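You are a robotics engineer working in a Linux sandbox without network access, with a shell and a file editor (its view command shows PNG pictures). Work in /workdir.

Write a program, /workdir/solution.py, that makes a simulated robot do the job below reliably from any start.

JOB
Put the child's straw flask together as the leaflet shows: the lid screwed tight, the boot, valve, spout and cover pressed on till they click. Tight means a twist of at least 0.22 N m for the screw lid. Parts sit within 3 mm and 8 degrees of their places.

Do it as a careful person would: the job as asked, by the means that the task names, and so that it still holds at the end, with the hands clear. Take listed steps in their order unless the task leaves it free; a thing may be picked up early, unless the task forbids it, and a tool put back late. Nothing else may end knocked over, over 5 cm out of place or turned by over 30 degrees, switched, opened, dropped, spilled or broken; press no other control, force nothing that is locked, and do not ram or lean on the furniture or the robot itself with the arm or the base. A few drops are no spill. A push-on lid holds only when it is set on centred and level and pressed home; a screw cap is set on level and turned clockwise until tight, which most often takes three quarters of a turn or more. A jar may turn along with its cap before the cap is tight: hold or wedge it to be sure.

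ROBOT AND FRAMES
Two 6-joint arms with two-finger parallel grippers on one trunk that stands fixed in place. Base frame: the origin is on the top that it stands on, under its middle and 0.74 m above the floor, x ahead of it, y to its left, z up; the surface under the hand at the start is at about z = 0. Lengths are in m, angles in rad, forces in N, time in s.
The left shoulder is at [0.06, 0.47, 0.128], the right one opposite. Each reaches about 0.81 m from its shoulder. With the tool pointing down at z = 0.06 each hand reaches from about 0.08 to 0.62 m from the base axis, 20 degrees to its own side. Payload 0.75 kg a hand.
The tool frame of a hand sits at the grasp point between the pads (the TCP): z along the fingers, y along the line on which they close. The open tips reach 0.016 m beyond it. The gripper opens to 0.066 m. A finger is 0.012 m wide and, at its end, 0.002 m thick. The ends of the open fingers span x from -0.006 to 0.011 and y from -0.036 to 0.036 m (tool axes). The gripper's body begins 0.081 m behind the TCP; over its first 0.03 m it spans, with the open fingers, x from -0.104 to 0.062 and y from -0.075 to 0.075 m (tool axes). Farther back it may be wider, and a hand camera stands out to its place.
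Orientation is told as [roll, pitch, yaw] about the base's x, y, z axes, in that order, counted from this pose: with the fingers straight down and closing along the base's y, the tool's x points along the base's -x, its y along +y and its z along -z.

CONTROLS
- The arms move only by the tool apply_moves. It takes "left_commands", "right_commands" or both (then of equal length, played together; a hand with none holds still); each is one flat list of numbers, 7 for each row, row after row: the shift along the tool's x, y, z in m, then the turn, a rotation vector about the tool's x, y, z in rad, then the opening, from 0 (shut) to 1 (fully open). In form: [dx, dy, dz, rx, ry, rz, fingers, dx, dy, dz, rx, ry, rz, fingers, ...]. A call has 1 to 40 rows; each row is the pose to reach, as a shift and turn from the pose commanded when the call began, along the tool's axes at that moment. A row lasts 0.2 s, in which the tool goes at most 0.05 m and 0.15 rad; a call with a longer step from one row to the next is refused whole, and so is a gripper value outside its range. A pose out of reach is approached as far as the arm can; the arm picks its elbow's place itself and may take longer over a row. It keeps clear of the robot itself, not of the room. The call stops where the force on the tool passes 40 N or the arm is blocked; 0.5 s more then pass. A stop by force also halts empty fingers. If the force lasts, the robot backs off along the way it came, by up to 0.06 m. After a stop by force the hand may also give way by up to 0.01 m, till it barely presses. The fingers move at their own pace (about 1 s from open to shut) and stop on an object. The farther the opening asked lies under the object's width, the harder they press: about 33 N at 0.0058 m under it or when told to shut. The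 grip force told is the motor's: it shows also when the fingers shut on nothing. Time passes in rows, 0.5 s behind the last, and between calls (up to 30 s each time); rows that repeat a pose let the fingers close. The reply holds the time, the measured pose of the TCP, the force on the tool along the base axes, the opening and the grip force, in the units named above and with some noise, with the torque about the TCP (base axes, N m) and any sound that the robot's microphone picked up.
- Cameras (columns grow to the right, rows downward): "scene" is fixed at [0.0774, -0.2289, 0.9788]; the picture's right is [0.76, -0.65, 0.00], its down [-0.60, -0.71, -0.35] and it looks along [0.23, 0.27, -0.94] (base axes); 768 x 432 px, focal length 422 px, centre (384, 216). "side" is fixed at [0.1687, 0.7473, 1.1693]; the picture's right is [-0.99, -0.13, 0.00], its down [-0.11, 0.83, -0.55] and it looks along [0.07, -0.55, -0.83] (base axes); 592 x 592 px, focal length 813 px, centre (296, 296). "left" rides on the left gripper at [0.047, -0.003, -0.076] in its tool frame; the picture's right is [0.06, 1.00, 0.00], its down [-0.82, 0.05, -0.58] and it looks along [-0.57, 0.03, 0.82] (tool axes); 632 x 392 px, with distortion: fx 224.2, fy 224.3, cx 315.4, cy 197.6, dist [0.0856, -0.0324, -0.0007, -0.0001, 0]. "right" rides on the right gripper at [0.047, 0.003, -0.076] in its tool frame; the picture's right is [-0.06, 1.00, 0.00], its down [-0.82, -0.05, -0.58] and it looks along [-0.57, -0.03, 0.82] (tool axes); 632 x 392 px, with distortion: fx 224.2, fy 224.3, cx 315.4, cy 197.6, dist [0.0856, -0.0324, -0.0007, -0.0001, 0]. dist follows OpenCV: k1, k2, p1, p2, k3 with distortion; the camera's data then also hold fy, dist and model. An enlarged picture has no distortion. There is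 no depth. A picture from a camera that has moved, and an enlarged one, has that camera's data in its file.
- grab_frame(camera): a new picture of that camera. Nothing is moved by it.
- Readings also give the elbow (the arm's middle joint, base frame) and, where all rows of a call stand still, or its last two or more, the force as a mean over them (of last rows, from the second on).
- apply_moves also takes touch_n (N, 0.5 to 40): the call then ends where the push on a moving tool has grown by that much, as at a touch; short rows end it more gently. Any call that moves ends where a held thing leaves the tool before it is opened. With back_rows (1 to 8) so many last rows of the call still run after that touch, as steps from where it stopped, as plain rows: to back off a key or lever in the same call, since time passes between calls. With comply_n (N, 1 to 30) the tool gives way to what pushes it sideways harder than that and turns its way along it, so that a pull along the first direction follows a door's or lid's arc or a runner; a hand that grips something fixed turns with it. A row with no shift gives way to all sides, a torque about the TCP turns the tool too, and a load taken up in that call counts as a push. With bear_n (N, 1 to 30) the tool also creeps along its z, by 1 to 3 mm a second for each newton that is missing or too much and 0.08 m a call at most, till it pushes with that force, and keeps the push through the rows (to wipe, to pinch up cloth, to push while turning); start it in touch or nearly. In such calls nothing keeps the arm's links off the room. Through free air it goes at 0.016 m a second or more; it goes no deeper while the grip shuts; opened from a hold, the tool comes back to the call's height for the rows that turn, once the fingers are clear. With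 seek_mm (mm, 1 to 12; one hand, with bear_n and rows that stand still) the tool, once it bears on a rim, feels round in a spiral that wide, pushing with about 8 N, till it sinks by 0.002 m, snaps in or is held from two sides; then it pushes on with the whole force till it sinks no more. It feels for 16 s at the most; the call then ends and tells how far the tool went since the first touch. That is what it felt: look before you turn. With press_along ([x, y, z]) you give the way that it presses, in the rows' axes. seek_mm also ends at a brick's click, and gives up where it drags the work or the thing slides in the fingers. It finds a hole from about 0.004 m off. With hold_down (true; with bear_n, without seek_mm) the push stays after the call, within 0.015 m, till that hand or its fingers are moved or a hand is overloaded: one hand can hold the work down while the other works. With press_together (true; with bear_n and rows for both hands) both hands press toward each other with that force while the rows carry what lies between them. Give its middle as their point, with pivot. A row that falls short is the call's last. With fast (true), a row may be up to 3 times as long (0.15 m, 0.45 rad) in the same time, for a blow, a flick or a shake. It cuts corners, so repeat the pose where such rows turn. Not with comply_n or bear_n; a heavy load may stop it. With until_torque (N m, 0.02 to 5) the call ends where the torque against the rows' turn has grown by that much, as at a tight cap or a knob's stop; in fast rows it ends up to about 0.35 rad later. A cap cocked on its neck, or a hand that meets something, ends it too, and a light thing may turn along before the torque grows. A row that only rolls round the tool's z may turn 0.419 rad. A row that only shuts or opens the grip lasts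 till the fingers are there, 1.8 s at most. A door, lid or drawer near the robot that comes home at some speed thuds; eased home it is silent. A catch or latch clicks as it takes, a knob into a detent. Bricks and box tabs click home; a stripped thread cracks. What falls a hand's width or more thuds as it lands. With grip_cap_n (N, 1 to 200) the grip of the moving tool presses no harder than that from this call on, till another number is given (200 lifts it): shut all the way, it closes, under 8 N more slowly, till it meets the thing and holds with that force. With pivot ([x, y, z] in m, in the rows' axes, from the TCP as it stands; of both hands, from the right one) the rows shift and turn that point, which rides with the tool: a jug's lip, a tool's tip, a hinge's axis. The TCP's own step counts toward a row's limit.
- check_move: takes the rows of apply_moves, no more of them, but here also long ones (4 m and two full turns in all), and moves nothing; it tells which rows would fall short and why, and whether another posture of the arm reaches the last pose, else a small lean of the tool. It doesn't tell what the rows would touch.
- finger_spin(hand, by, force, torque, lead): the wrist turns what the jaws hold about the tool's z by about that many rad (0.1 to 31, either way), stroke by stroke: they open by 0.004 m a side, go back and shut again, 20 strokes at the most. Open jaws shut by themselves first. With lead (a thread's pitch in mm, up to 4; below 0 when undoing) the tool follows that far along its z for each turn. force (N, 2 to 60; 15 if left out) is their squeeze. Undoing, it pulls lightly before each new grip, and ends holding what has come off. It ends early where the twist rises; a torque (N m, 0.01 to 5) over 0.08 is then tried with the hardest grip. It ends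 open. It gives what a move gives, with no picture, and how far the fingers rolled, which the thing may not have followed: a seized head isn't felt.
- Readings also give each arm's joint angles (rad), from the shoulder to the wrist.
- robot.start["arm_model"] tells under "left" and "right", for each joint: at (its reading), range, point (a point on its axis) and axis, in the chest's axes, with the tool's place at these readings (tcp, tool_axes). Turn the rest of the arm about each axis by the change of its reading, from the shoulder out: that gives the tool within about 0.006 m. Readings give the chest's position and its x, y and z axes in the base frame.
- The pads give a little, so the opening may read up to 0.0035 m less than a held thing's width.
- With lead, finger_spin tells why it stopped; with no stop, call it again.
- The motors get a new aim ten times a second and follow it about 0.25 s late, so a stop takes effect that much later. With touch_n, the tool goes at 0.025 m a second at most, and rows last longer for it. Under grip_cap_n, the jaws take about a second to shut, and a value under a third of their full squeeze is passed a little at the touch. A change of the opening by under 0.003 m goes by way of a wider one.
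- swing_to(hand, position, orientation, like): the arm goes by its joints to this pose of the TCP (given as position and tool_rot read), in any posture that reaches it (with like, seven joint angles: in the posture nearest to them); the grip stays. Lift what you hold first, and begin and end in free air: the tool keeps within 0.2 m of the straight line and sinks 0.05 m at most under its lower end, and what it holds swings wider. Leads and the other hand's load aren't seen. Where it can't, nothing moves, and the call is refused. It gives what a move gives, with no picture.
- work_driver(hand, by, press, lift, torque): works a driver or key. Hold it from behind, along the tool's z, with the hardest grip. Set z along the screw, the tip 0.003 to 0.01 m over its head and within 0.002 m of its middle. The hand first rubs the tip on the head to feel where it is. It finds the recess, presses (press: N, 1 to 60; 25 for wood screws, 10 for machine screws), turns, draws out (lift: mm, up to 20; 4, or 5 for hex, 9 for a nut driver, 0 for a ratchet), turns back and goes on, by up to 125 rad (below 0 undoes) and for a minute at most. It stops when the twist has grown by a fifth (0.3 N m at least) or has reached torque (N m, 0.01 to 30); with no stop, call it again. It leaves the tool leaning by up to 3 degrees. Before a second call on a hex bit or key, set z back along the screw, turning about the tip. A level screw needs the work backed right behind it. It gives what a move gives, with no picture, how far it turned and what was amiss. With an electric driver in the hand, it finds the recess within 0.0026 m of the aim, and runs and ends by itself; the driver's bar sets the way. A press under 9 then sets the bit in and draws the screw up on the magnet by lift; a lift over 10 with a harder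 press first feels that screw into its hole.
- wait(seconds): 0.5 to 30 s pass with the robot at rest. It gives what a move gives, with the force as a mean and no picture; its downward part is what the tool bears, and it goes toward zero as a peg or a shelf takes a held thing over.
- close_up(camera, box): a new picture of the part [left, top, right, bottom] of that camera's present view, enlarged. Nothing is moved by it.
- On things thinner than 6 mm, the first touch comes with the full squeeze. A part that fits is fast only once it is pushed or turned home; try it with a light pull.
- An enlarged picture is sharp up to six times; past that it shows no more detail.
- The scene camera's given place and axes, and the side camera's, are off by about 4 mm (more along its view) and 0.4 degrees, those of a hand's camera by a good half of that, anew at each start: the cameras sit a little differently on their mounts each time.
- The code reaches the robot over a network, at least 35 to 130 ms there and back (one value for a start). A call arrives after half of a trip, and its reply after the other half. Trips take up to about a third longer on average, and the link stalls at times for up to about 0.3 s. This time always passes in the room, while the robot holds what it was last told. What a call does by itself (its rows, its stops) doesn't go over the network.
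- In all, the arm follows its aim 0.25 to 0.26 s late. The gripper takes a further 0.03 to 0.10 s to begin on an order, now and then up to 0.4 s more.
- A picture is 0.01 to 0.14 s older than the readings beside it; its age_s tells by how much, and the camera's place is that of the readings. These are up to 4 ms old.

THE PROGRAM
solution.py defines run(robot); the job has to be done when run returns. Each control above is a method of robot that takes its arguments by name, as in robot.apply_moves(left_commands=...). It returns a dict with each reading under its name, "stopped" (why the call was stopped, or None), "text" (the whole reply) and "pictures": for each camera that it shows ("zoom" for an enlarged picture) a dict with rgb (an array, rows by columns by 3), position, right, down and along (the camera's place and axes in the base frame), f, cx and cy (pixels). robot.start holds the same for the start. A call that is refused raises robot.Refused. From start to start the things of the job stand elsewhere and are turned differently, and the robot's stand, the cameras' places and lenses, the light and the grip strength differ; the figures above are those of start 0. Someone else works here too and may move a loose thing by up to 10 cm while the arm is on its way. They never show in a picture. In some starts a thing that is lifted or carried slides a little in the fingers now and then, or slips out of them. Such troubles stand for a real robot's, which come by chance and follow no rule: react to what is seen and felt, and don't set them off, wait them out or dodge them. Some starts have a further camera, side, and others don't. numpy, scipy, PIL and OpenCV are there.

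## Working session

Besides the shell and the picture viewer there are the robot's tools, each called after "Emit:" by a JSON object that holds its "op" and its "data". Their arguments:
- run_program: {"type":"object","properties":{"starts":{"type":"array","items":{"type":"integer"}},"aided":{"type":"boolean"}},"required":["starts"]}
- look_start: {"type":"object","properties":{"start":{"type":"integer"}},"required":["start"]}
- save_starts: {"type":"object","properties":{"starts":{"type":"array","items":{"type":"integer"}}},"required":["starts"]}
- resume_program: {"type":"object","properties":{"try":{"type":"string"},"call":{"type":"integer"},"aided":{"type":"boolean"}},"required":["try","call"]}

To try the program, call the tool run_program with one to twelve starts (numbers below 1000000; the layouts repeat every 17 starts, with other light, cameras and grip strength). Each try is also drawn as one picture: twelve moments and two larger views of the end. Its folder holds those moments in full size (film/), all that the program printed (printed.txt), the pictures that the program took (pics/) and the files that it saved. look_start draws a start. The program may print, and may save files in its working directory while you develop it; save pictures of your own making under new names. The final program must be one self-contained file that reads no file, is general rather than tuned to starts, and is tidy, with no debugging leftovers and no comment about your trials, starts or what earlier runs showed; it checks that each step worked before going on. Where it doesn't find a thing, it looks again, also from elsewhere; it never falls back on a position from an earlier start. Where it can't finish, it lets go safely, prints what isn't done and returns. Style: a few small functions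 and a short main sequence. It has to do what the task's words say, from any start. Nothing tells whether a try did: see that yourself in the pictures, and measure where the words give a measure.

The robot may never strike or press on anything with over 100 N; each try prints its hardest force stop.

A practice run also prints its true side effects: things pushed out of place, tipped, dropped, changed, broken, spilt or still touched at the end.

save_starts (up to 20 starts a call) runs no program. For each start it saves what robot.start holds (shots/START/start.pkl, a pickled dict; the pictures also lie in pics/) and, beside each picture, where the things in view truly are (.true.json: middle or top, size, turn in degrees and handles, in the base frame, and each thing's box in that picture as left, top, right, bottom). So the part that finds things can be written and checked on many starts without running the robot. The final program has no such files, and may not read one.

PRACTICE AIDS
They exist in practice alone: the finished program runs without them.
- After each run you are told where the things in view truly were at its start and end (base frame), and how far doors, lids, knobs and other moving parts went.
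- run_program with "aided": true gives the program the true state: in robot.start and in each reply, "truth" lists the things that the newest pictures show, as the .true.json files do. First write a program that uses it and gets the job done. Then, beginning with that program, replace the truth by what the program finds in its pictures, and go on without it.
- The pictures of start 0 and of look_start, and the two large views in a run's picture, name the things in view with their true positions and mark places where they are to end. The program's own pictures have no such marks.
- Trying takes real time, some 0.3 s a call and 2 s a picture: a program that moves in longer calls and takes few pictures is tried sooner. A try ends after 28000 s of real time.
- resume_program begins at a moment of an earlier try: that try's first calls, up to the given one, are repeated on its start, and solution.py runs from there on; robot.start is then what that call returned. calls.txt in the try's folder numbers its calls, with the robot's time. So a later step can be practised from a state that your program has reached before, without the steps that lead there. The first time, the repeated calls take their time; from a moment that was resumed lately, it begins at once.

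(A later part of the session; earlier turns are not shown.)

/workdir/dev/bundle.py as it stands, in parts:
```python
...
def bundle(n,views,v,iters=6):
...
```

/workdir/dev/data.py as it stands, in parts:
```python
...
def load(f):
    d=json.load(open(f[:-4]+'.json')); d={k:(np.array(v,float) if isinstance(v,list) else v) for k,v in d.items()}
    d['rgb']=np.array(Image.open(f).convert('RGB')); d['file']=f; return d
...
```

View /workdir/tmp/a.png

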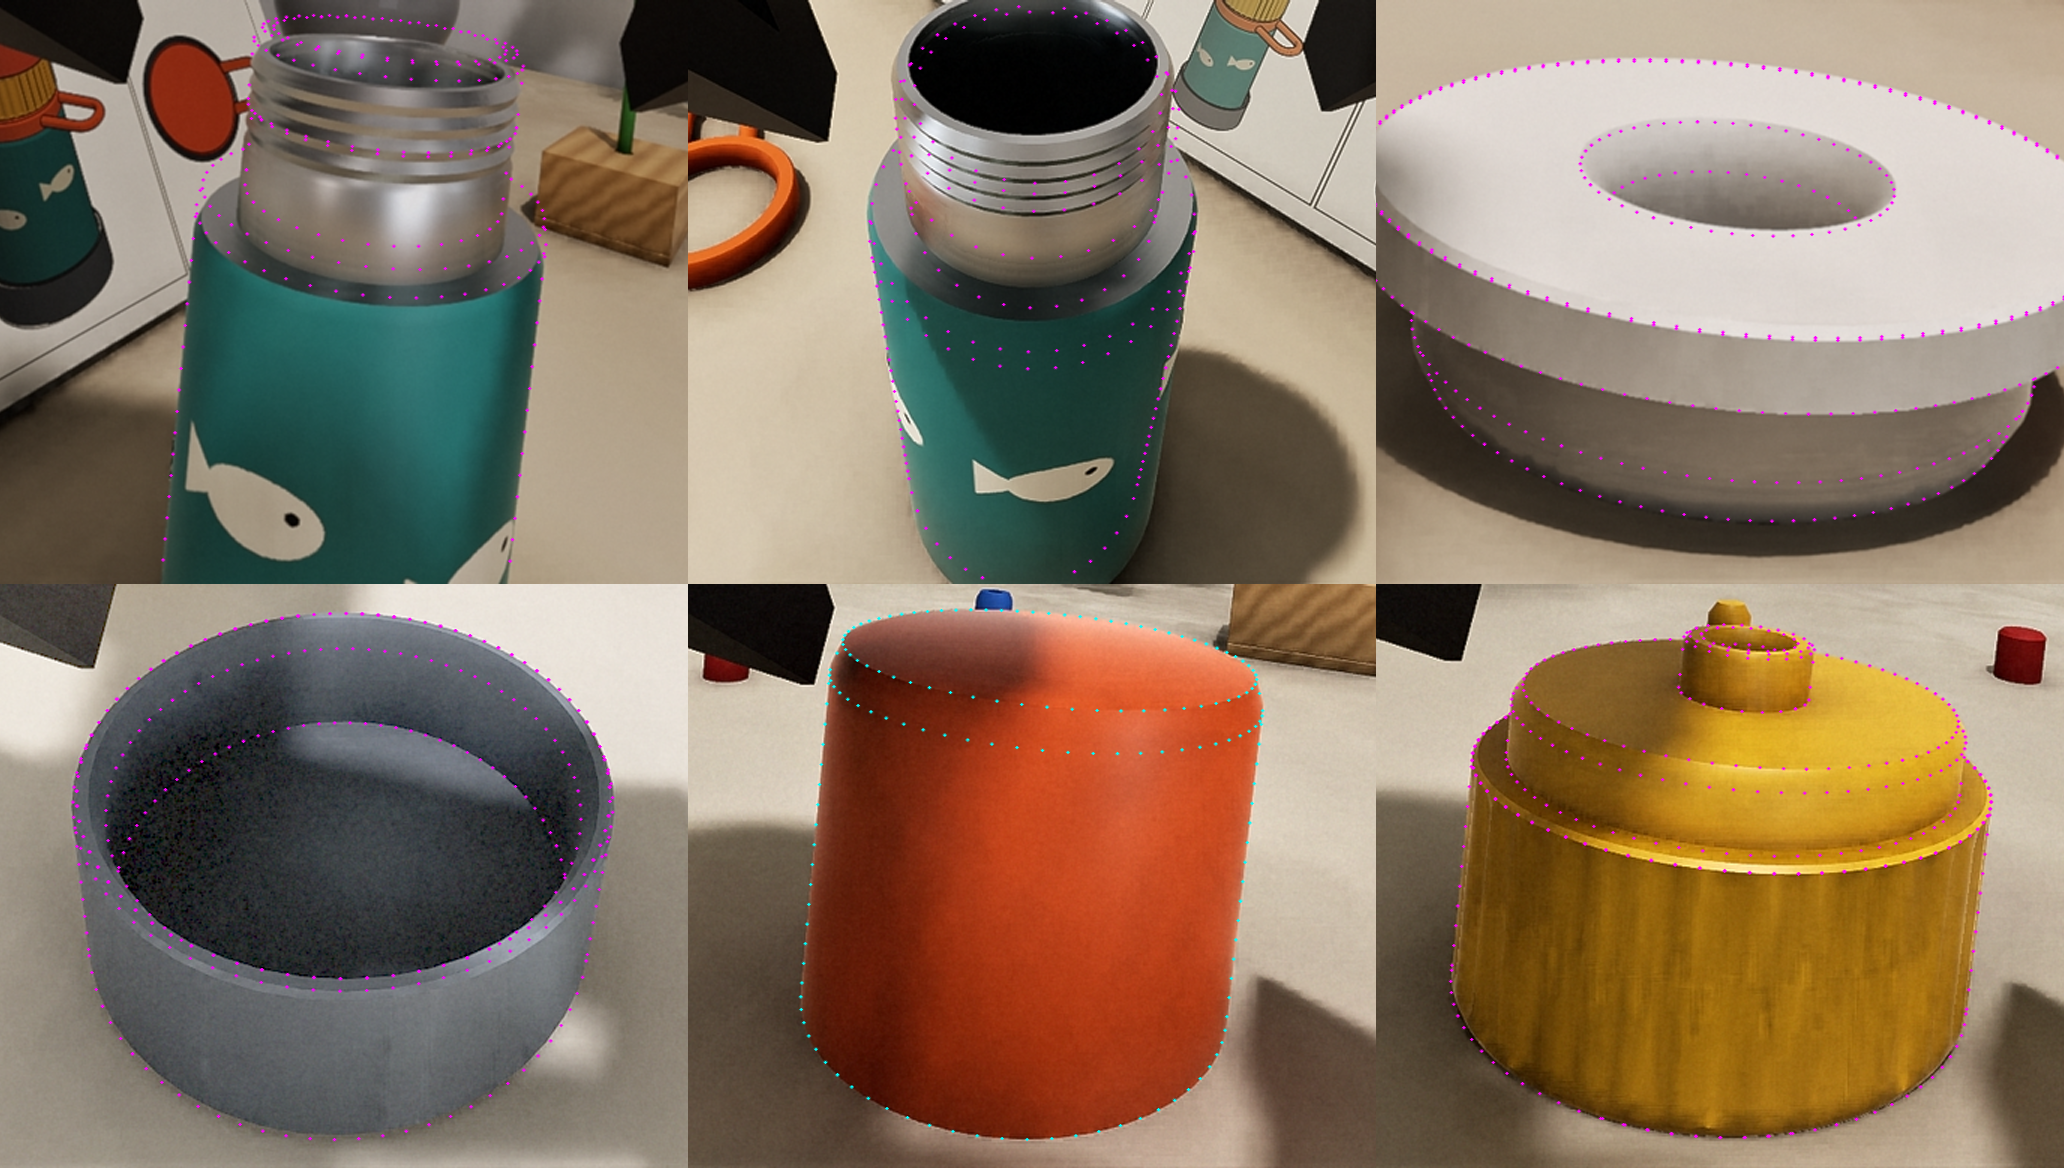

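```bash
cd /workdir; ls; ls dev tmp runs; wc -l dev/*.py
```

```text
dev
mont.py
pics
runs
shots
solution.py
start0
tmp
dev:
__pycache__
base.py
bundle.py
data.py
prof.py
vis.py

runs:
002_start5
003_start5
004_start5
005_start22
005_start39
005_start5
006_start5
007_start10
007_start19
007_start38
007_start7
008_start12
008_start14
008_start3
008_start9

tmp:
a.png
a.py
b.png
bundle.pkl
f1.pkl
f1.py
f2.py
f3.py
id.py
id2.py
m0.png
m1.png
m2.png
views.pkl
   65 dev/base.py
   47 dev/bundle.py
    8 dev/data.py
   18 dev/prof.py
  111 dev/vis.py
  249 total
```

```bash
cd /workdir; cat dev/base.py; cat dev/vis.py
```

```text
import numpy as np, pickle, time
from scipy.spatial.transform import Rotation as Rot
R0=np.diag([-1.,1,-1])
def rpy2R(r): return Rot.from_euler('xyz',r).as_matrix()@R0
def R2rpy(R): return Rot.from_matrix(R@R0).as_euler('xyz')
class Rec:
    """Logs every call and reply."""
    def __init__(s,robot):
        s.r=robot; s.log=[('start',{},s.slim(robot.start))]; s.last=robot.start; s.start=robot.start; s.Refused=robot.Refused
    def slim(s,r):
        d=dict(r); d['pictures']={c:{k:v for k,v in p.items() if k!='rgb'} for c,p in r.get('pictures',{}).items()}; return d
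    def __getattr__(s,n):
        def f(**k):
            r=getattr(s.r,n)(**k); s.log.append((n,k,s.slim(r)))
            if 'left_position' in r: s.last=r
            return r
        return f
    def save(s): pickle.dump(s.log,open('log.pkl','wb'))
def pose(r,h): return np.array(r[h+'_position']),rpy2R(r[h+'_tool_rot'])
def rz(a): c,s=np.cos(a),np.sin(a); return np.array([[c,-s,0],[s,c,0],[0,0,1.]])
def ry(a): c,s=np.cos(a),np.sin(a); return np.array([[c,0,s],[0,1.,0],[-s,0,c]])
SG={'left':np.array([-1,1,1,-1,1,-1.]),'right':np.ones(6)}
SH={'left':np.array([.06,.47,.128]),'right':np.array([.06,-.47,.128])}
L1,A1,L2,L3=np.hypot(.3,.06),np.arctan2(.06,.3),0.3,0.1997
def fk(h,q):
    B=rz(q[0]); el=SH[h]+B@ry(q[1]+A1)[:,2]*L1; F=B@ry(q[1]+q[2]); w=el+F[:,2]*L2
    R=F@rz(q[3])@ry(q[4])@rz(q[5]); return w+R[:,2]*L3,R
def wrap(a): return (a+np.pi)%(2*np.pi)-np.pi
def ik(h,p,R):
    w=p-R[:,2]*L3-SH[h]; q1=np.arctan2(w[1],w[0]); r=np.hypot(w[0],w[1]); D=np.hypot(r,w[2])
    c=(D*D-L1*L1-L2*L2)/(2*L1*L2)
    if abs(c)>1: return None
    b=np.arccos(c); a=np.arctan2(r,w[2])-np.arctan2(L2*np.sin(b),L1+L2*np.cos(b))
    M=(rz(q1)@ry(a+b)).T@R
    return np.array([q1,a-A1,b+A1,np.arctan2(M[1,2],M[0,2]),np.arccos(np.clip(M[2,2],-1,1)),np.arctan2(M[2,1],-M[2,0])])
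def joints(r,h): return np.delete(np.array(r[h+'_joint angles']),2)*SG[h]
def tool(az,pitch=0.,spin=0.): return rz(az)@ry(np.pi-pitch)@rz(spin)
def azim(h,p): return np.arctan2(p[1]-SH[h][1],p[0]-SH[h][0])
class Arm:
    def __init__(s,rb,h): s.rb=rb; s.h=h; s.p,s.R=pose(rb.last,h); s.g=1.
    def swing(s,p,R):
        r=s.rb.swing_to(hand=s.h,position=[float(x) for x in p],orientation=[float(x) for x in R2rpy(R)]); s.p,s.R=np.array(p,float),R; return r
    def rows(s,poses,g=None,**k):
        if g is not None: s.g=g
        out=[]
        for p,R in poses: out+=[*(s.R.T@(p-s.p)),*Rot.from_matrix(s.R.T@R).as_rotvec(),s.g]
        r=s.rb.apply_moves(**{s.h+'_commands':[float(x) for x in out]},**k); s.p,s.R=poses[-1]
        if r['stopped']: print('STOP',r['stopped'])
        return r
    def line(s,p,R=None,step=0.04,hold=0,g=None,**k):
        R=s.R if R is None else R; p=np.array(p,float); v=Rot.from_matrix(s.R.T@R).as_rotvec()
        n=int(max(1,np.ceil(np.linalg.norm(p-s.p)/step),np.ceil(np.linalg.norm(v)/0.14)))
        return s.rows([(s.p+(p-s.p)*t,s.R@Rot.from_rotvec(v*t).as_matrix()) for t in list(np.arange(1,n+1)/n)+[1]*hold],g,**k)
def proj(pic,P):
    d=np.asarray(P,float)-pic['position']; z=d@pic['along']
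    return np.stack([pic['cx']+pic['f']*(d@pic['right'])/z,pic['cy']+pic['f']*(d@pic['down'])/z],-1)
def jac(h,q):
    B=rz(q[0]); el=SH[h]+B@ry(q[1]+A1)[:,2]*L1; F=B@ry(q[1]+q[2]); w=el+F[:,2]*L2; G=F@rz(q[3]); R=G@ry(q[4]); p=w+R[:,2]*L3
    ax=np.array([[0,0,1.],B[:,1],B[:,1],F[:,2],G[:,1],R[:,2]]); o=np.array([SH[h],SH[h],el,w,w,w])
    return np.vstack([np.cross(ax,p-o).T,ax.T])
def fused(r,h):
    q=joints(r,h); p,R=pose(r,h); p2,R2=fk(h,q); J=jac(h,q)
    w=np.r_[[1/.0001]*3,[1/.0006]*3]; A=np.vstack([J*w[:,None],np.eye(6)/.0006])
    b=np.r_[w*np.r_[p-p2,Rot.from_matrix(R@R2.T).as_rotvec()],np.zeros(6)]
    return q+np.linalg.lstsq(A,b,rcond=None)[0]
import numpy as np, cv2
from scipy.spatial.transform import Rotation as Rot
Z=np.array([0,0,1.])
def unit(v): return v/np.linalg.norm(v,axis=-1,keepdims=True)
def turn(v): return Rot.from_rotvec(v).as_matrix()
def project(pic,P):
    d=np.asarray(P,float)-pic['position']; z=np.maximum(d@pic['along'],1e-3)
    x,y=d@pic['right']/z,d@pic['down']/z
    if 'dist' in pic:
        r2=np.minimum(x*x+y*y,3.); k=1+pic['dist'][0]*r2+pic['dist'][1]*r2*r2; x,y=x*k,y*k
    return np.stack([pic['cx']+pic['f']*x,pic['cy']+pic.get('fy',pic['f'])*y],-1)
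def frame_of(a,x=(1.,0,0)):
    y=unit(np.cross(a,x)); return np.column_stack([np.cross(y,a),y,a])
def hidden(prof,o,R,P,eye):
    """Which of the points P the turned body hides from the eye."""
    p=(P-o)@R; d=(eye-P)@R; L=np.linalg.norm(d,axis=1,keepdims=True); d=d/L
    r0,z0=prof[:-1].T; dr,dz=np.diff(prof,axis=0).T; dz=np.where(abs(dz)<1e-6,1e-6,dz)
    s0=(p[:,2:]-z0)/dz; s1=d[:,2:]/dz; a0=r0+dr*s0; a1=dr*s1
    A=(d[:,:2]**2).sum(1)[:,None]-a1*a1; B=(p[:,:2]*d[:,:2]).sum(1)[:,None]-a0*a1; C=(p[:,:2]**2).sum(1)[:,None]-a0*a0
    D=B*B-A*C; root=np.sqrt(np.maximum(D,0)); out=np.zeros(len(P),bool)
    for t in ((-B+root)/(A+1e-18),(-B-root)/(A+1e-18)):
        s=s0+s1*t; out|=((D>0)&(t>3e-4)&(t<L)&(s>=0)&(s<=1)).any(1)
    return out
def contours(prof,o,R,eye,step):
    """points, tangents, (segment index, fraction, angle) of the edges of a turned body"""
    e=(eye-o)@R; rho,az=np.hypot(*e[:2]),np.arctan2(e[1],e[0]); I=[];S=[];F=[];K=[]
    for i,(r,z) in enumerate(prof):
        if r>0:
            n=int(np.clip(2*np.pi*r/step,16,160)); F.append(az+np.arange(n)*2*np.pi/n); I.append(np.full(n,min(i,len(prof)-2))); S.append(np.full(n,float(i==len(prof)-1))); K.append(np.zeros(n))
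    for i,((r,z),(dr,dz)) in enumerate(zip(prof,np.diff(prof,axis=0))):
        c=(r+dr/dz*(e[2]-z))/rho if dz>1e-4 else 2
        n=int(np.hypot(dr,dz)/step)
        if abs(c)<1 and n:
            for sg in(1,-1): F.append(np.full(n,az+sg*np.arccos(c))); I.append(np.full(n,i)); S.append((np.arange(n)+.5)/n); K.append(np.ones(n))
    I,S,F,K=map(np.concatenate,(I,S,F,K))
    return I,S,F,K
def points(prof,o,R,I,S,F,K):
    d=prof[I+1]-prof[I]; rz=prof[I]+d*S[:,None]; c,s=np.cos(F),np.sin(F)
    P=np.column_stack([rz[:,0]*c,rz[:,0]*s,rz[:,1]])
    T=np.where(K[:,None]>0,np.column_stack([d[:,0]*c,d[:,0]*s,d[:,1]]),np.column_stack([-s,c,0*s]))
    return P@R.T+o,unit(T)@R.T
def edges(prof,o,R,pic,n=8):
    eye=pic['position']; px=np.linalg.norm(o+R[:,2]*prof[:,1].max()/2-eye)/pic['f']
    par=contours(prof,o,R,eye,n*px); P,T=points(prof,o,R,*par)
    side=unit(np.cross(T,P-eye)); a=hidden(prof,o,R,P+side*4e-5,eye); b=hidden(prof,o,R,P-side*4e-5,eye)
    far=P+unit(P-eye)*0.3; gap=side*max(4e-4,2*px)*4
    fa,fb=hidden(prof,o,R,far+gap,eye),hidden(prof,o,R,far-gap,eye)
    side=np.where((fa&~fb)[:,None],-side,side)
    uv=project(pic,P); t=unit(project(pic,P+T*1e-4)-uv); N=t[:,::-1]*[1,-1]; N*=np.sign(((project(pic,P+side*1e-4)-uv)*N).sum(1))[:,None]
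    H,W=pic['rgb'].shape[:2]; ok=~(a&b)&(uv>3).all(1)&(uv<[W-4,H-4]).all(1)
    return P[ok],uv[ok],N[ok],(fa!=fb)[ok],[x[ok] for x in par]
def scan(img,uv,N,t):
    g=(uv[:,None]+N[:,None]*t[:,None]-.5).astype(np.float32)
    return cv2.remap(img,g[...,0],g[...,1],cv2.INTER_LINEAR,borderMode=cv2.BORDER_REPLICATE)
def peak(resp,t,reach):
    k=np.argmax((resp*np.exp(-.5*(t/reach)**2))[:,1:-1],1)+1; i=np.arange(len(k))
    for _ in range(2): k=np.clip(k+np.argmax([resp[i,k-1],resp[i,k],resp[i,k+1]],0)-1,1,len(t)-2)
    a,b,c=resp[i,k-1],resp[i,k],resp[i,k+1]
    return t[k]+np.clip(.5*(a-c)/np.minimum(a-2*b+c,-1e-9),-1,1)*(t[1]-t[0]),b*((b>=a)&(b>=c))
def ramp(x,a,b): return np.clip((x-a)/(b-a),0,1)
def colour(rgb,kind):
    im=cv2.GaussianBlur(rgb.astype(np.float32),(0,0),.8); R,G,B=np.moveaxis(im,2,0); V=im.max(2); C=V-im.min(2); S=C/(V+12)
    hue=np.degrees(np.arctan2(1.732*(G-B),2*R-G-B))
    def near(h,w,s): return ramp(abs((hue-h+180)%360-180),w+6,w-2)*ramp(S,s-.1,s+.1)*ramp(C,12,25)
    if kind=='orange': return near(15,13,.4)
    if kind=='yellow': return near(43,14,.62)
    if kind=='red': return near(-2,14,.5)
    if kind=='green': return near(118,32,.3)
    if kind=='teal': return near(175,28,.22)
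    if kind=='blue': return near(218,20,.5)
    if kind=='dark': return ramp(V,115,75)*ramp((B+3)/(R+3),.82,.98)
    if kind=='white':
        q=(B+3)/(R+3); m=np.median(q[V>90]); return ramp(q,m+.02,m+.1)*ramp(V,70,110)
def step(pic,prof,o,R,reach,mask,veil=None):
    P,uv,N,outer,par=edges(prof,o,R,pic)
    ok=np.ones(len(P),bool) if veil is None else ~veil(P)
    if mask is not None: ok&=outer
    P,uv,N,outer,par=P[ok],uv[ok],N[ok],outer[ok],[x[ok] for x in par]
    t=np.arange(-reach*1.5-1,reach*1.5+1.01,.5 if reach<5 else 1)
    if mask is not None:
        m=scan(mask,uv,N,t); resp=-cv2.GaussianBlur(np.gradient(m,axis=1),(0,1),1.5); off,s=peak(resp,t,reach); w=ramp(s,.04,.12)
    else:
        m=scan(pic['soft'],uv,N,t); resp=np.linalg.norm(np.gradient(m,t,axis=1),axis=2); off,s=peak(resp,t,reach); w=ramp(s/(np.sqrt(m.mean((1,2))+10)),.2,1.)*np.where(outer,1,.5)
    return P,uv,N,off,w,par
def jacobian(pic,P,N,c,R):
    uv=project(pic,P); g=np.column_stack([((project(pic,P+e*1e-5)-uv)*N).sum(1)/1e-5 for e in np.eye(3)])
    return np.column_stack([g,np.cross(P-c,g)@R[:,:2]])
def fit(pic,prof,kind,o,R,sp=.01,st=.06,veil=None,reaches=(30,30,20,12,8,5,5,3,3,2,2)):
    pic.setdefault('soft',cv2.GaussianBlur(pic['rgb'].astype(np.float32),(0,0),.9)); mask=colour(pic['rgb'],kind)
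    h=prof[:,1].max()/2; c=o+R[:,2]*h; c0,a0=c.copy(),R[:,2].copy(); W=np.diag(1/np.array([sp]*3+[st]*2)**2)
    for reach in reaches:
        P,uv,N,off,w,par=step(pic,prof,c-R[:,2]*h,R,reach,mask if reach>3 else None,veil)
        J=jacobian(pic,P,N,c,R); dev=np.r_[c0-c,np.cross(R[:,2],a0)@R[:,:2]]; x=np.zeros(5); sig=reach*.5+.5
        for k in (1,.6,.4,.3):
            ww=w/(1+((off-J@x)/(reach*k))**2)**2; H=(J.T*ww)@J/sig**2+W; x=np.linalg.solve(H,(J.T*ww)@off/sig**2+W@dev)
        c=c+x[:3]; R=turn(R[:,:2]@x[3:])@R
    res=off-J@x
    return c-R[:,2]*h,R,dict(score=np.mean((abs(res)<1)*(w>.2)),cov=np.linalg.inv(H),res=res,w=ww,par=par,P=P,N=N,uv=uv)
def centre_on(pic,prof,kind,o,R):
    m=colour(pic['rgb'],kind); F=np.linspace(0,6.3,40); P=np.concatenate([np.column_stack([r*np.cos(F),r*np.sin(F),F*0+z]) for r,z in prof])@R.T+o
    uv=project(pic,P); lo=uv.min(0)-12; sh=(uv.max(0)+12-lo).astype(int); tp=np.zeros(sh[::-1],np.float32)
    for i in range(len(prof)-1): cv2.fillConvexPoly(tp,cv2.convexHull((uv[i*40:i*40+80]-lo).astype(np.int32)),1)
    tp=tp-.5*(1-tp)*cv2.dilate(tp,np.ones((21,21))); pad=400; big=cv2.copyMakeBorder(m,pad,pad,pad,pad,cv2.BORDER_CONSTANT)
    s=cv2.matchTemplate(big,tp,cv2.TM_CCORR); yy,xx=np.mgrid[:s.shape[0],:s.shape[1]]; dx,dy=xx-pad-lo[0],yy-pad-lo[1]
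    k=np.argmax(s*np.exp(-(dx*dx+dy*dy)/2/(pic['f']*.25)**2)); z=(o-pic['position'])@pic['along']
    return o+(dx.flat[k]*pic['right']+dy.flat[k]*pic['down'])*z/pic['f']
def draw(pic,prof,o,R,img=None,up=1,col=None):
    img=cv2.resize(pic['rgb'],None,fx=up,fy=up,interpolation=cv2.INTER_CUBIC) if img is None else img
    P,uv,N,outer,par=edges(prof,o,R,pic,5)
    for p,ou in zip(uv*up-.5,outer): cv2.circle(img,(int(p[0]*8),int(p[1]*8)),7,col or((255,0,255) if ou else (0,255,255)),-1,cv2.LINE_AA,3)
    return img
```

```bash
cd /workdir; cat dev/prof.py dev/data.py dev/bundle.py; cat solution.py
```

```text
import numpy as np
PR=dict(
boot=[(0,0),(31,0),(31,21.3),(30.3,22),(29.5,22),(28,19),(28,3),(0,3)],
flask=[(0,0),(26.5,0),(27.5,1),(27.5,89),(26.5,90),(20,90),(20,102),(20.8,103),(20.8,114.5),(19.8,116),(18,116),(18,5),(0,5)],
ring=[(23.5,0),(27.5,0),(27.5,9.3),(26.8,10),(22,10),(22,2),(23.5,0)],
seal=[(6.5,0),(15,0),(17.5,5),(17.5,8),(21,8),(21,11.3),(20.3,12),(8.5,12),(6.5,8),(6.5,0)],
lid=[(0,0),(28,0),(28,22.3),(27.3,23),(24.5,23),(24.5,29),(23.5,31),(7,31),(7,37),(6.3,38),(5.3,38),(4.3,36),(4.3,20),(0,20)],
straw=[(0,0),(2.5,0),(3.5,2),(3.5,122),(7,122),(7,129),(6,130),(2.3,130),(2.3,100),(0,100)],
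spout=[(0,0),(10.5,0),(10.5,16),(5.5,20),(5,31),(3.8,33),(2,33),(2,20),(0,20)],
valve=[(0,0),(6,0),(6,11),(5,12),(0,12)],
cover=[(0,0),(28,0),(28,42),(26,46),(0,46)])
PR={k:np.array(v,float)/1e3 for k,v in PR.items()}
COL=dict(boot='dark',flask='teal',ring='orange',seal='white',lid='yellow',straw='green',spout='blue',valve='red',cover='orange')
SHORT={'rubber flask boot':'boot','carrying ring':'ring','mouth seal':'seal','drinking straw':'straw','small steel flask':'flask','screw lid':'lid','air valve':'valve','drinking spout':'spout','spout cover':'cover'}
def true_base(t):
    o=np.array(t['centre'],float); o[2]=t['foot_top_z'][0]
    if t['name']=='carrying ring': y=np.radians(t['yaw']); o[:2]-=0.017*np.array([np.cos(y),np.sin(y)])
    return o
import glob,json,pickle,numpy as np
from PIL import Image
def load(f):
    d=json.load(open(f[:-4]+'.json')); d={k:(np.array(v,float) if isinstance(v,list) else v) for k,v in d.items()}
    d['rgb']=np.array(Image.open(f).convert('RGB')); d['file']=f; return d
def geomset(run):
    meta=pickle.load(open(run+'/meta.pkl','rb')); Z=sorted(glob.glob(run+'/pics/*zoom.png')); L=pickle.load(open(run+'/log.pkl','rb'))
    return [dict(name=m[0],hand=m[1],pitch=m[2],truth=m[4],file=z,reading=L[m[3]-2][2]) for m,z in zip(meta,Z)],Z[len(meta):]
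import sys,time; sys.path[:0]=['/workdir/dev','/workdir']
from data import *; from vis import *; import prof
np.set_printoptions(precision=2,suppress=True,linewidth=200)
SPEC=dict(
boot=("(0,0),(31,0),(31,a),(b,H),(c,H),(d,e),(d,f),(0,f)",dict(a=21,b=30.2,c=29.5,d=28,e=18,f=3,H=22)),
flask=("(0,0),(a,0),(27.5,b),(27.5,c),(d,e),(f,e),(f,g),(h,g+.8),(h,i),(j,H),(k,H),(k,5),(0,5)",dict(a=26,b=1.5,c=89,d=26.8,e=91,f=20.3,g=103,h=21.2,i=114.5,j=20,k=18.2,H=116)),
ring=("(a,0),(b,0),(27.5,c),(27.5,d),(e,H),(f,H),(g,h),(g,i),(a,0)",dict(a=23.5,b=27,c=.5,d=9.3,e=26.8,f=22.7,g=21.8,h=9,i=2,H=10)),
seal=("(6.5,0),(a,0),(b,c),(b,d),(21,d),(21,e),(f,H),(g,H),(h,i),(h,0)",dict(a=16,b=17.6,c=3,d=8,e=11.4,f=20.4,g=8.5,h=6.5,i=9,H=12)),
lid=("(0,0),(a,0),(R,b),(R,c),(d,e),(f,e),(f,g),(h,i),(j,i),(j,k),(l,H),(m,H),(n,o),(n,20),(0,20)",dict(R=28,a=27.3,b=.7,c=23.2,d=27.3,e=24,f=24.5,g=29,h=23.3,i=31.5,j=7,k=37,l=6.3,m=5.3,n=4.3,o=36,H=38)),
straw=("(0,0),(2.5,0),(a,2),(a,b),(R,b),(R,c),(d,H),(e,H),(e,100),(0,100)",dict(a=3.5,b=121,c=129,d=6,e=2.3,H=130,R=7)),
spout=("(0,0),(R,0),(R,a),(b,c),(d,e),(f,H),(g,H),(g,20),(0,20)",dict(R=10.5,a=16,b=5.5,c=20,d=5,e=31,f=3.8,g=2,H=33)),
valve=("(0,0),(R,0),(R,a),(b,H),(0,H)",dict(a=11,b=5,H=12,R=6)),
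cover=("(0,0),(R,0),(R,a),(b,H),(0,H)",dict(a=43,b=26.5,H=46,R=28)))
def mk(n,v): return np.array(eval('['+SPEC[n][0]+']',{},v),float)/1e3
def bundle(n,views,v,iters=6):
    keys=list(v); v0=dict(v); sd=np.array([.02 if k=='R' else .25 if k=='H' else 1.5 for k in keys])
    for it in range(iters):
        P0=mk(n,v); H=np.diag(1/sd**2); g=H@np.array([v0[k]-v[k] for k in keys]); sc=[]
        for m in views:
            pic=m['pic']; fix=m['cam'] in('scene','side')
            try: o,R,inf=fit(pic,P0,prof.COL[n],m['o'],m['R'] if not fix else np.eye(3),st=.007 if fix else .06,reaches=(12,12,8,5,3,3,3) if it==0 else (3,3,2))
            except Exception as e: m['score']=0; continue
            m['o'],m['R'],m['score']=o,R,inf['score']; sc.append(inf['score'])
            if inf['score']<.3: continue
            P,uv,N,off,w,par=step(pic,P0,o,R,4 if it<iters-2 else 2.5,None); J=jacobian(pic,P,N,o,R); G=[]
            for k in keys:
                Pk,_=points(mk(n,{**v,k:v[k]+.01}),o,R,*par); G.append(((project(pic,Pk)-uv)*N).sum(1)/.01)
            G=np.array(G).T; w=w/(1+(off/(2.5 if it<iters-2 else 1))**2)**2*(.3 if fix else 1)
            A=(J.T*w)@J+np.diag(1/np.array([.01]*3+[.007 if fix else .06]*2)**2); B=(J.T*w)@G; K=np.linalg.solve(A,B)
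            H+=(G.T*w)@G-B.T@K; g+=(G.T*w)@off-K.T@((J.T*w)@off)
        x=np.linalg.solve(H,g); v={k:v[k]+d for k,d in zip(keys,x)}
    s=np.sqrt(np.diag(np.linalg.inv(H)))
    print(n,' '.join('%s=%.2f%s'%(k,v[k],'?' if e>.15 else '') for k,e in zip(keys,s)),'| score',np.round(np.percentile(sc,[10,50,90]),2))
    return v
if __name__=='__main__':
    V=pickle.load(open('/workdir/tmp/views.pkl','rb'))
    S=geomset('runs/007_start7')[0]+geomset('runs/007_start10')[0]
    for s,(o,R) in zip(S,pickle.load(open('tmp/f1.pkl','rb'))):
        V.append(dict(n=prof.SHORT[s['name']],cam=s['hand'],pic=load(s['file']),o0=prof.true_base(s['truth']),o=o,R=R,pitch=s['pitch'],spin=0,reading=s['reading'],start=7 if 'start7' in s['file'] else 10))
    out={}
    for n in SPEC:
        views=[m for m in V if m['n']==n]
        for m in views:
            if m['cam'] in('scene','side'): m['o']=centre_on(m['pic'],prof.PR[n] if n!='flask' else prof.PR[n][:5],prof.COL[n],m['o0'],np.eye(3))
        out[n]=bundle(n,views,dict(SPEC[n][1]),8)
        for m in views: m['pic'].pop('soft',0)
    pickle.dump((V,out),open('tmp/bundle.pkl','wb'))
import sys,os; sys.path.insert(0,'/workdir/dev')
from base import *
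import vis,prof
np.set_printoptions(precision=4,suppress=True,linewidth=200)
def run(robot):
    rb=Rec(robot); so=sys.stdout; sys.stdout=open('out.txt','w'); M=[]
    try: geom(rb,M)
    finally: rb.save(); pickle.dump(M,open('views.pkl','wb')); sys.stdout.close(); sys.stdout=so
def box(pic,n,o,R,m):
    F=np.linspace(0,6.3,20); P=np.concatenate([np.column_stack([r*np.cos(F),r*np.sin(F),F*0+z]) for r,z in prof.PR[n]])@R.T+o
    uv=vis.project(pic,P); H,W=pic['rgb'].shape[:2]; return [int(x) for x in np.clip(np.r_[uv.min(0)-m,uv.max(0)+m],0,[W,H,W,H])]
def geom(rb,M):
    T={t['name']:t for t in rb.start['truth']}
    arms={h:Arm(rb,h) for h in('left','right')}
    for h,sg in(('left',1),('right',-1)):
        arms[h].swing([.3,.47*sg,.3],tool(0))
    r=rb.grab_frame(camera='scene'); T.update({t['name']:t for t in r['truth']})
    for cam in [c for c in ('scene','side') if c in rb.start['pictures']]:
        pic=rb.start['pictures'][cam]
        for n,s in prof.SHORT.items():
            o=prof.true_base(T[n]); b=box(pic,s,o,np.eye(3),14)
            if min(b[2]-b[0],b[3]-b[1])<20: continue
            z=rb.close_up(camera=cam,box=b)['pictures']['zoom']; M.append(dict(n=s,cam=cam,pic=z,o0=o,o=o,R=np.eye(3)))
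    for n,s in prof.SHORT.items():
        t=T[n]; c=np.array(t['centre']); o0=prof.true_base(t)
        for h in('left','right'):
            A=arms[h]; az=azim(h,c); moved=False
            for pt,spin in ((0,0),(0,1.5),(0,-1.5),(0.5,0),(0.9,0)):
                R=tool(az,pt,spin); u=rz(az-spin)[:,0]; ang=pt+0.30
                c[2]=t['foot_top_z'][1]-min(.02,t['size'][2]/2); dist=.125
                cam=c-dist*(u*np.sin(ang)+np.array([0,0,-np.cos(ang)]))
                p=cam-R@[0.047,0,-0.076]
                q=ik(h,p,R)
                if q is None or np.hypot(*(p-SH[h])[:2])<0.2+0.15*pt or q[4]<0.15 or q[2]<0.6: continue
                pts=np.array([p+R@[x,y,z] for x,y,z in [(0,0,.016),(0,.036,.016),(0,-.036,.016),(0,.055,-.04),(0,-.055,-.04),(.062,0,-.081),(0,.075,-.081),(0,-.075,-.081),(-.11,0,-.081),(.062,0,-.11),(0,0,-.2)]])
                ok=pts[:,2].min()>0.022 and np.hypot(pts[:,0],pts[:,1]).min()>0.08
                for m,o in T.items():
                    if m==n: continue
                    if 'leaflet' in m: ok&=not np.any((pts[:,0]>o['centre'][0]-.13+0.6*pts[:,2])&(abs(pts[:,1]-o['centre'][1])<.26))
                    else: ok&=not np.any((np.hypot(*(pts[:,:2]-o['centre'][:2]).T)<o['size'][0]/2+0.04)&(pts[:,2]<o['foot_top_z'][1]+0.03))
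                if not ok: continue
                up=np.array([p[0],p[1],max(0.19,p[2])])
                if ik(h,up,R) is None: continue
                A.line([*A.p[:2],max(A.p[2],0.19)]); A.swing(up,R); A.line(p,hold=2); moved=True
                rd=rb.slim(rb.last); pic=rb.grab_frame(camera=h)['pictures'][h]; P=prof.PR[s]
                o=vis.centre_on(pic,P if s!='flask' else P[:5],prof.COL[s],o0,np.eye(3)); o,Q,_=vis.fit(pic,P,prof.COL[s],o,np.eye(3),reaches=(12,12,8,5,3,2))
                z=rb.close_up(camera=h,box=box(pic,s,o,Q,7))['pictures']['zoom']; M.append(dict(n=s,cam=h,pic=z,full=pic,o0=o0,o=o,R=Q,pitch=pt,spin=spin,reading=rd))
            if moved: A.line([*A.p[:2],max(A.p[2],0.2)]); A.swing([.3,.47*(1 if h=='left' else -1),.3],tool(0))
    for h in arms:
        A=arms[h]; p=np.array([.2,.2 if h=='left' else -.2,.2]); A.swing(p,tool(azim(h,p)))
        for g in (1,.6,.25,0):
            A.line(A.p,g=g,hold=5); rd=rb.slim(rb.wait(seconds=1)); z=rb.close_up(camera=h,box=[225,120,405,232])['pictures']['zoom']
            M.append(dict(n='fingers',cam=h,pic=z,full=rb.grab_frame(camera=h)['pictures'][h],reading=rd))
        A.swing([.3,.47*(1 if h=='left' else -1),.3],tool(0))
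```

View /workdir/start0/pics/000_side.png

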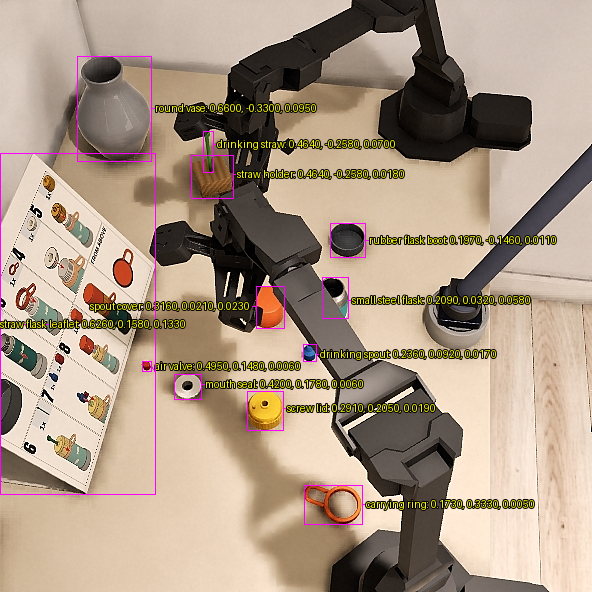

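```bash
cd /workdir; cat mont.py; ls pics | head -30; python3 -c "
import pickle,collections
V,out=pickle.load(open('tmp/bundle.pkl','rb'))
print(collections.Counter((m['n'],m['cam']) for m in V))
for i,m in enumerate(V):
    if m['n']=='flask': print(i,m['cam'],m.get('pitch'),m.get('spin'),m['start'],round(m['score'],2))
"; cat shots/0/pics/*scene.true.json 2>/dev/null | head -c 3000
```

```text
import sys
from PIL import Image, ImageDraw
def mont(out, files, cols=2, scale=1.0, label=True):
    ims=[Image.open(f).convert('RGB') if isinstance(f,str) else f for f in files]
    ims=[im.resize((int(im.width*scale),int(im.height*scale)),Image.LANCZOS) for im in ims]
    w=max(i.width for i in ims);h=max(i.height for i in ims)
    rows=(len(ims)+cols-1)//cols
    W=Image.new('RGB',(w*cols,h*rows))
    d=ImageDraw.Draw(W)
    for i,im in enumerate(ims):
        W.paste(im,((i%cols)*w,(i//cols)*h))
        if label and isinstance(files[i],str): d.text(((i%cols)*w+3,(i//cols)*h+3),files[i].split('/')[-1],fill=(255,0,255))
    W.save(out)
if __name__=='__main__':
    mont(sys.argv[1],sys.argv[4:],int(sys.argv[2]),float(sys.argv[3]))
Counter({('boot', 'right'): 21, ('straw', 'right'): 18, ('flask', 'left'): 17, ('cover', 'right'): 17, ('seal', 'left'): 14, ('ring', 'left'): 13, ('fingers', 'left'): 12, ('fingers', 'right'): 12, ('flask', 'right'): 11, ('lid', 'right'): 9, ('spout', 'right'): 9, ('valve', 'right'): 8, ('cover', 'left'): 7, ('boot', 'left'): 5, ('boot', 'scene'): 4, ('ring', 'scene'): 4, ('seal', 'scene'): 4, ('straw', 'scene'): 4, ('flask', 'scene'): 4, ('lid', 'scene'): 4, ('valve', 'scene'): 4, ('spout', 'scene'): 4, ('cover', 'scene'): 4, ('boot', 'side'): 4, ('ring', 'side'): 4, ('seal', 'side'): 4, ('straw', 'side'): 4, ('flask', 'side'): 4, ('lid', 'side'):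 4, ('valve', 'side'): 4, ('spout', 'side'): 4, ('cover', 'side'): 4, ('lid', 'left'): 3, ('valve', 'left'): 2, ('spout', 'left'): 2, ('seal', 'right'): 1, ('ring', 'right'): 1})
4 scene None None 12 0.63
13 side None None 12 0.43
33 left 0.5 0 12 0.39
34 left 0.9 0 12 0.29
35 right 0 0 12 0.49
36 right 0 1.5 12 0.46
37 right 0 -1.5 12 0.13
38 right 0.5 0 12 0.37
62 scene None None 14 0.66
71 side None None 14 0.45
87 left 0 0 14 0.4
88 left 0 1.5 14 0.46
89 left 0 -1.5 14 0.36
90 right 0.9 0 14 0.41
120 scene None None 9 0.64
129 side None None 9 0.61
148 left 0 0 9 0.35
149 left 0 1.5 9 0.42
150 left 0 -1.5 9 0.4
151 left 0.5 0 9 0.41
152 right 0.5 0 9 0.45
179 scene None None 3 0.68
188 side None None 3 0.51
207 left 0 0 3 0.45
208 left 0 1.5 3 0.23
209 left 0 -1.5 3 0.31
210 left 0.5 0 3 0.37
211 right 0 0 3 0.29
212 right 0 1.5 3 0.24
222 left 0 0 7 0.48
223 left 0.45 0 7 0.42
224 right 0.45 0 7 0.45
245 left 0 0 10 0.29
246 left 0.45 0 10 0.6
247 right 0.45 0 10 0.45
248 right 0.85 0 10 0.45
{"time_s": 0.0, "things": [{"name": "rubber flask boot", "centre": [0.197, -0.146, 0.011], "size": [0.062, 0.062, 0.022], "yaw": -98.0, "tilt": 0, "foot_top_z": [0.0, 0.022], "box": [386, 295, 414, 324]}, {"name": "carrying ring", "centre": [0.173, 0.333, 0.005], "size": [0.089, 0.055, 0.01], "yaw": -13.0, "tilt": 0, "foot_top_z": [0.0, 0.01], "box": [253, 161, 286, 183]}, {"name": "mouth seal", "centre": [0.42, 0.178, 0.006], "size": [0.042, 0.042, 0.012], "yaw": -131.0, "tilt": 0, "foot_top_z": [0.0, 0.012], "box": [375, 148, 391, 163]}, {"name": "drinking straw", "centre": [0.464, -0.258, 0.07], "size": [0.014, 0.014, 0.13], "yaw": 113.0, "tilt": 0, "foot_top_z": [0.005, 0.135], "box": [520, 254, 540, 270]}, {"name": "small steel flask", "centre": [0.209, 0.032, 0.058], "size":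 [0.055, 0.055, 0.116], "yaw": -92.0, "tilt": 0, "foot_top_z": [0.0, 0.116], "box": [340, 225, 367, 260]}, {"name": "screw lid", "centre": [0.291, 0.205, 0.019], "size": [0.056, 0.056, 0.038], "yaw": 23.0, "tilt": 0, "foot_top_z": [0.0, 0.038], "box": [326, 165, 349, 189]}, {"name": "air valve", "centre": [0.495, 0.148, 0.006], "size": [0.012, 0.012, 0.012], "yaw": -126.0, "tilt": 0, "foot_top_z": [0.0, 0.012]}, {"name": "drinking spout", "centre": [0.236, 0.092, 0.017], "size": [0.021, 0.021, 0.033], "yaw": -83.0, "tilt": 0, "foot_top_z": [0.0, 0.033], "box": [343, 218, 353, 227]}, {"name": "spout cover", "centre": [0.316, 0.021, 0.023], "size": [0.056, 0.056, 0.046], "yaw": -157.0, "tilt": 0, "foot_top_z": [0.0, 0.046], "box": [381, 208, 404, 236]}, {"name": "straw holder", "centre": [0.464, -0.258, 0.018], "size": [0.06, 0.06, 0.036], "yaw": -61.0, "tilt": 0, "foot_top_z": [0.0, 0.036], "box": [501, 252, 537, 288]}, {"name": "straw flask leaflet", "centre": [0.626, 0.158, 0.133], "size": [0.42, 0.193, 0.265], "yaw": -91.0, "tilt": 0, "foot_top_z": [0.0, 0.265], "box": [370, 0, 555, 189]}, {"name": "round vase", "centre": [0.66, -0.33, 0.095], "size": [0.138, 0.136, 0.19], "yaw": -70.0, "tilt": 0, "foot_top_z": [0.0, 0.19], "box": [578, 198, 659, 264]}]}
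```

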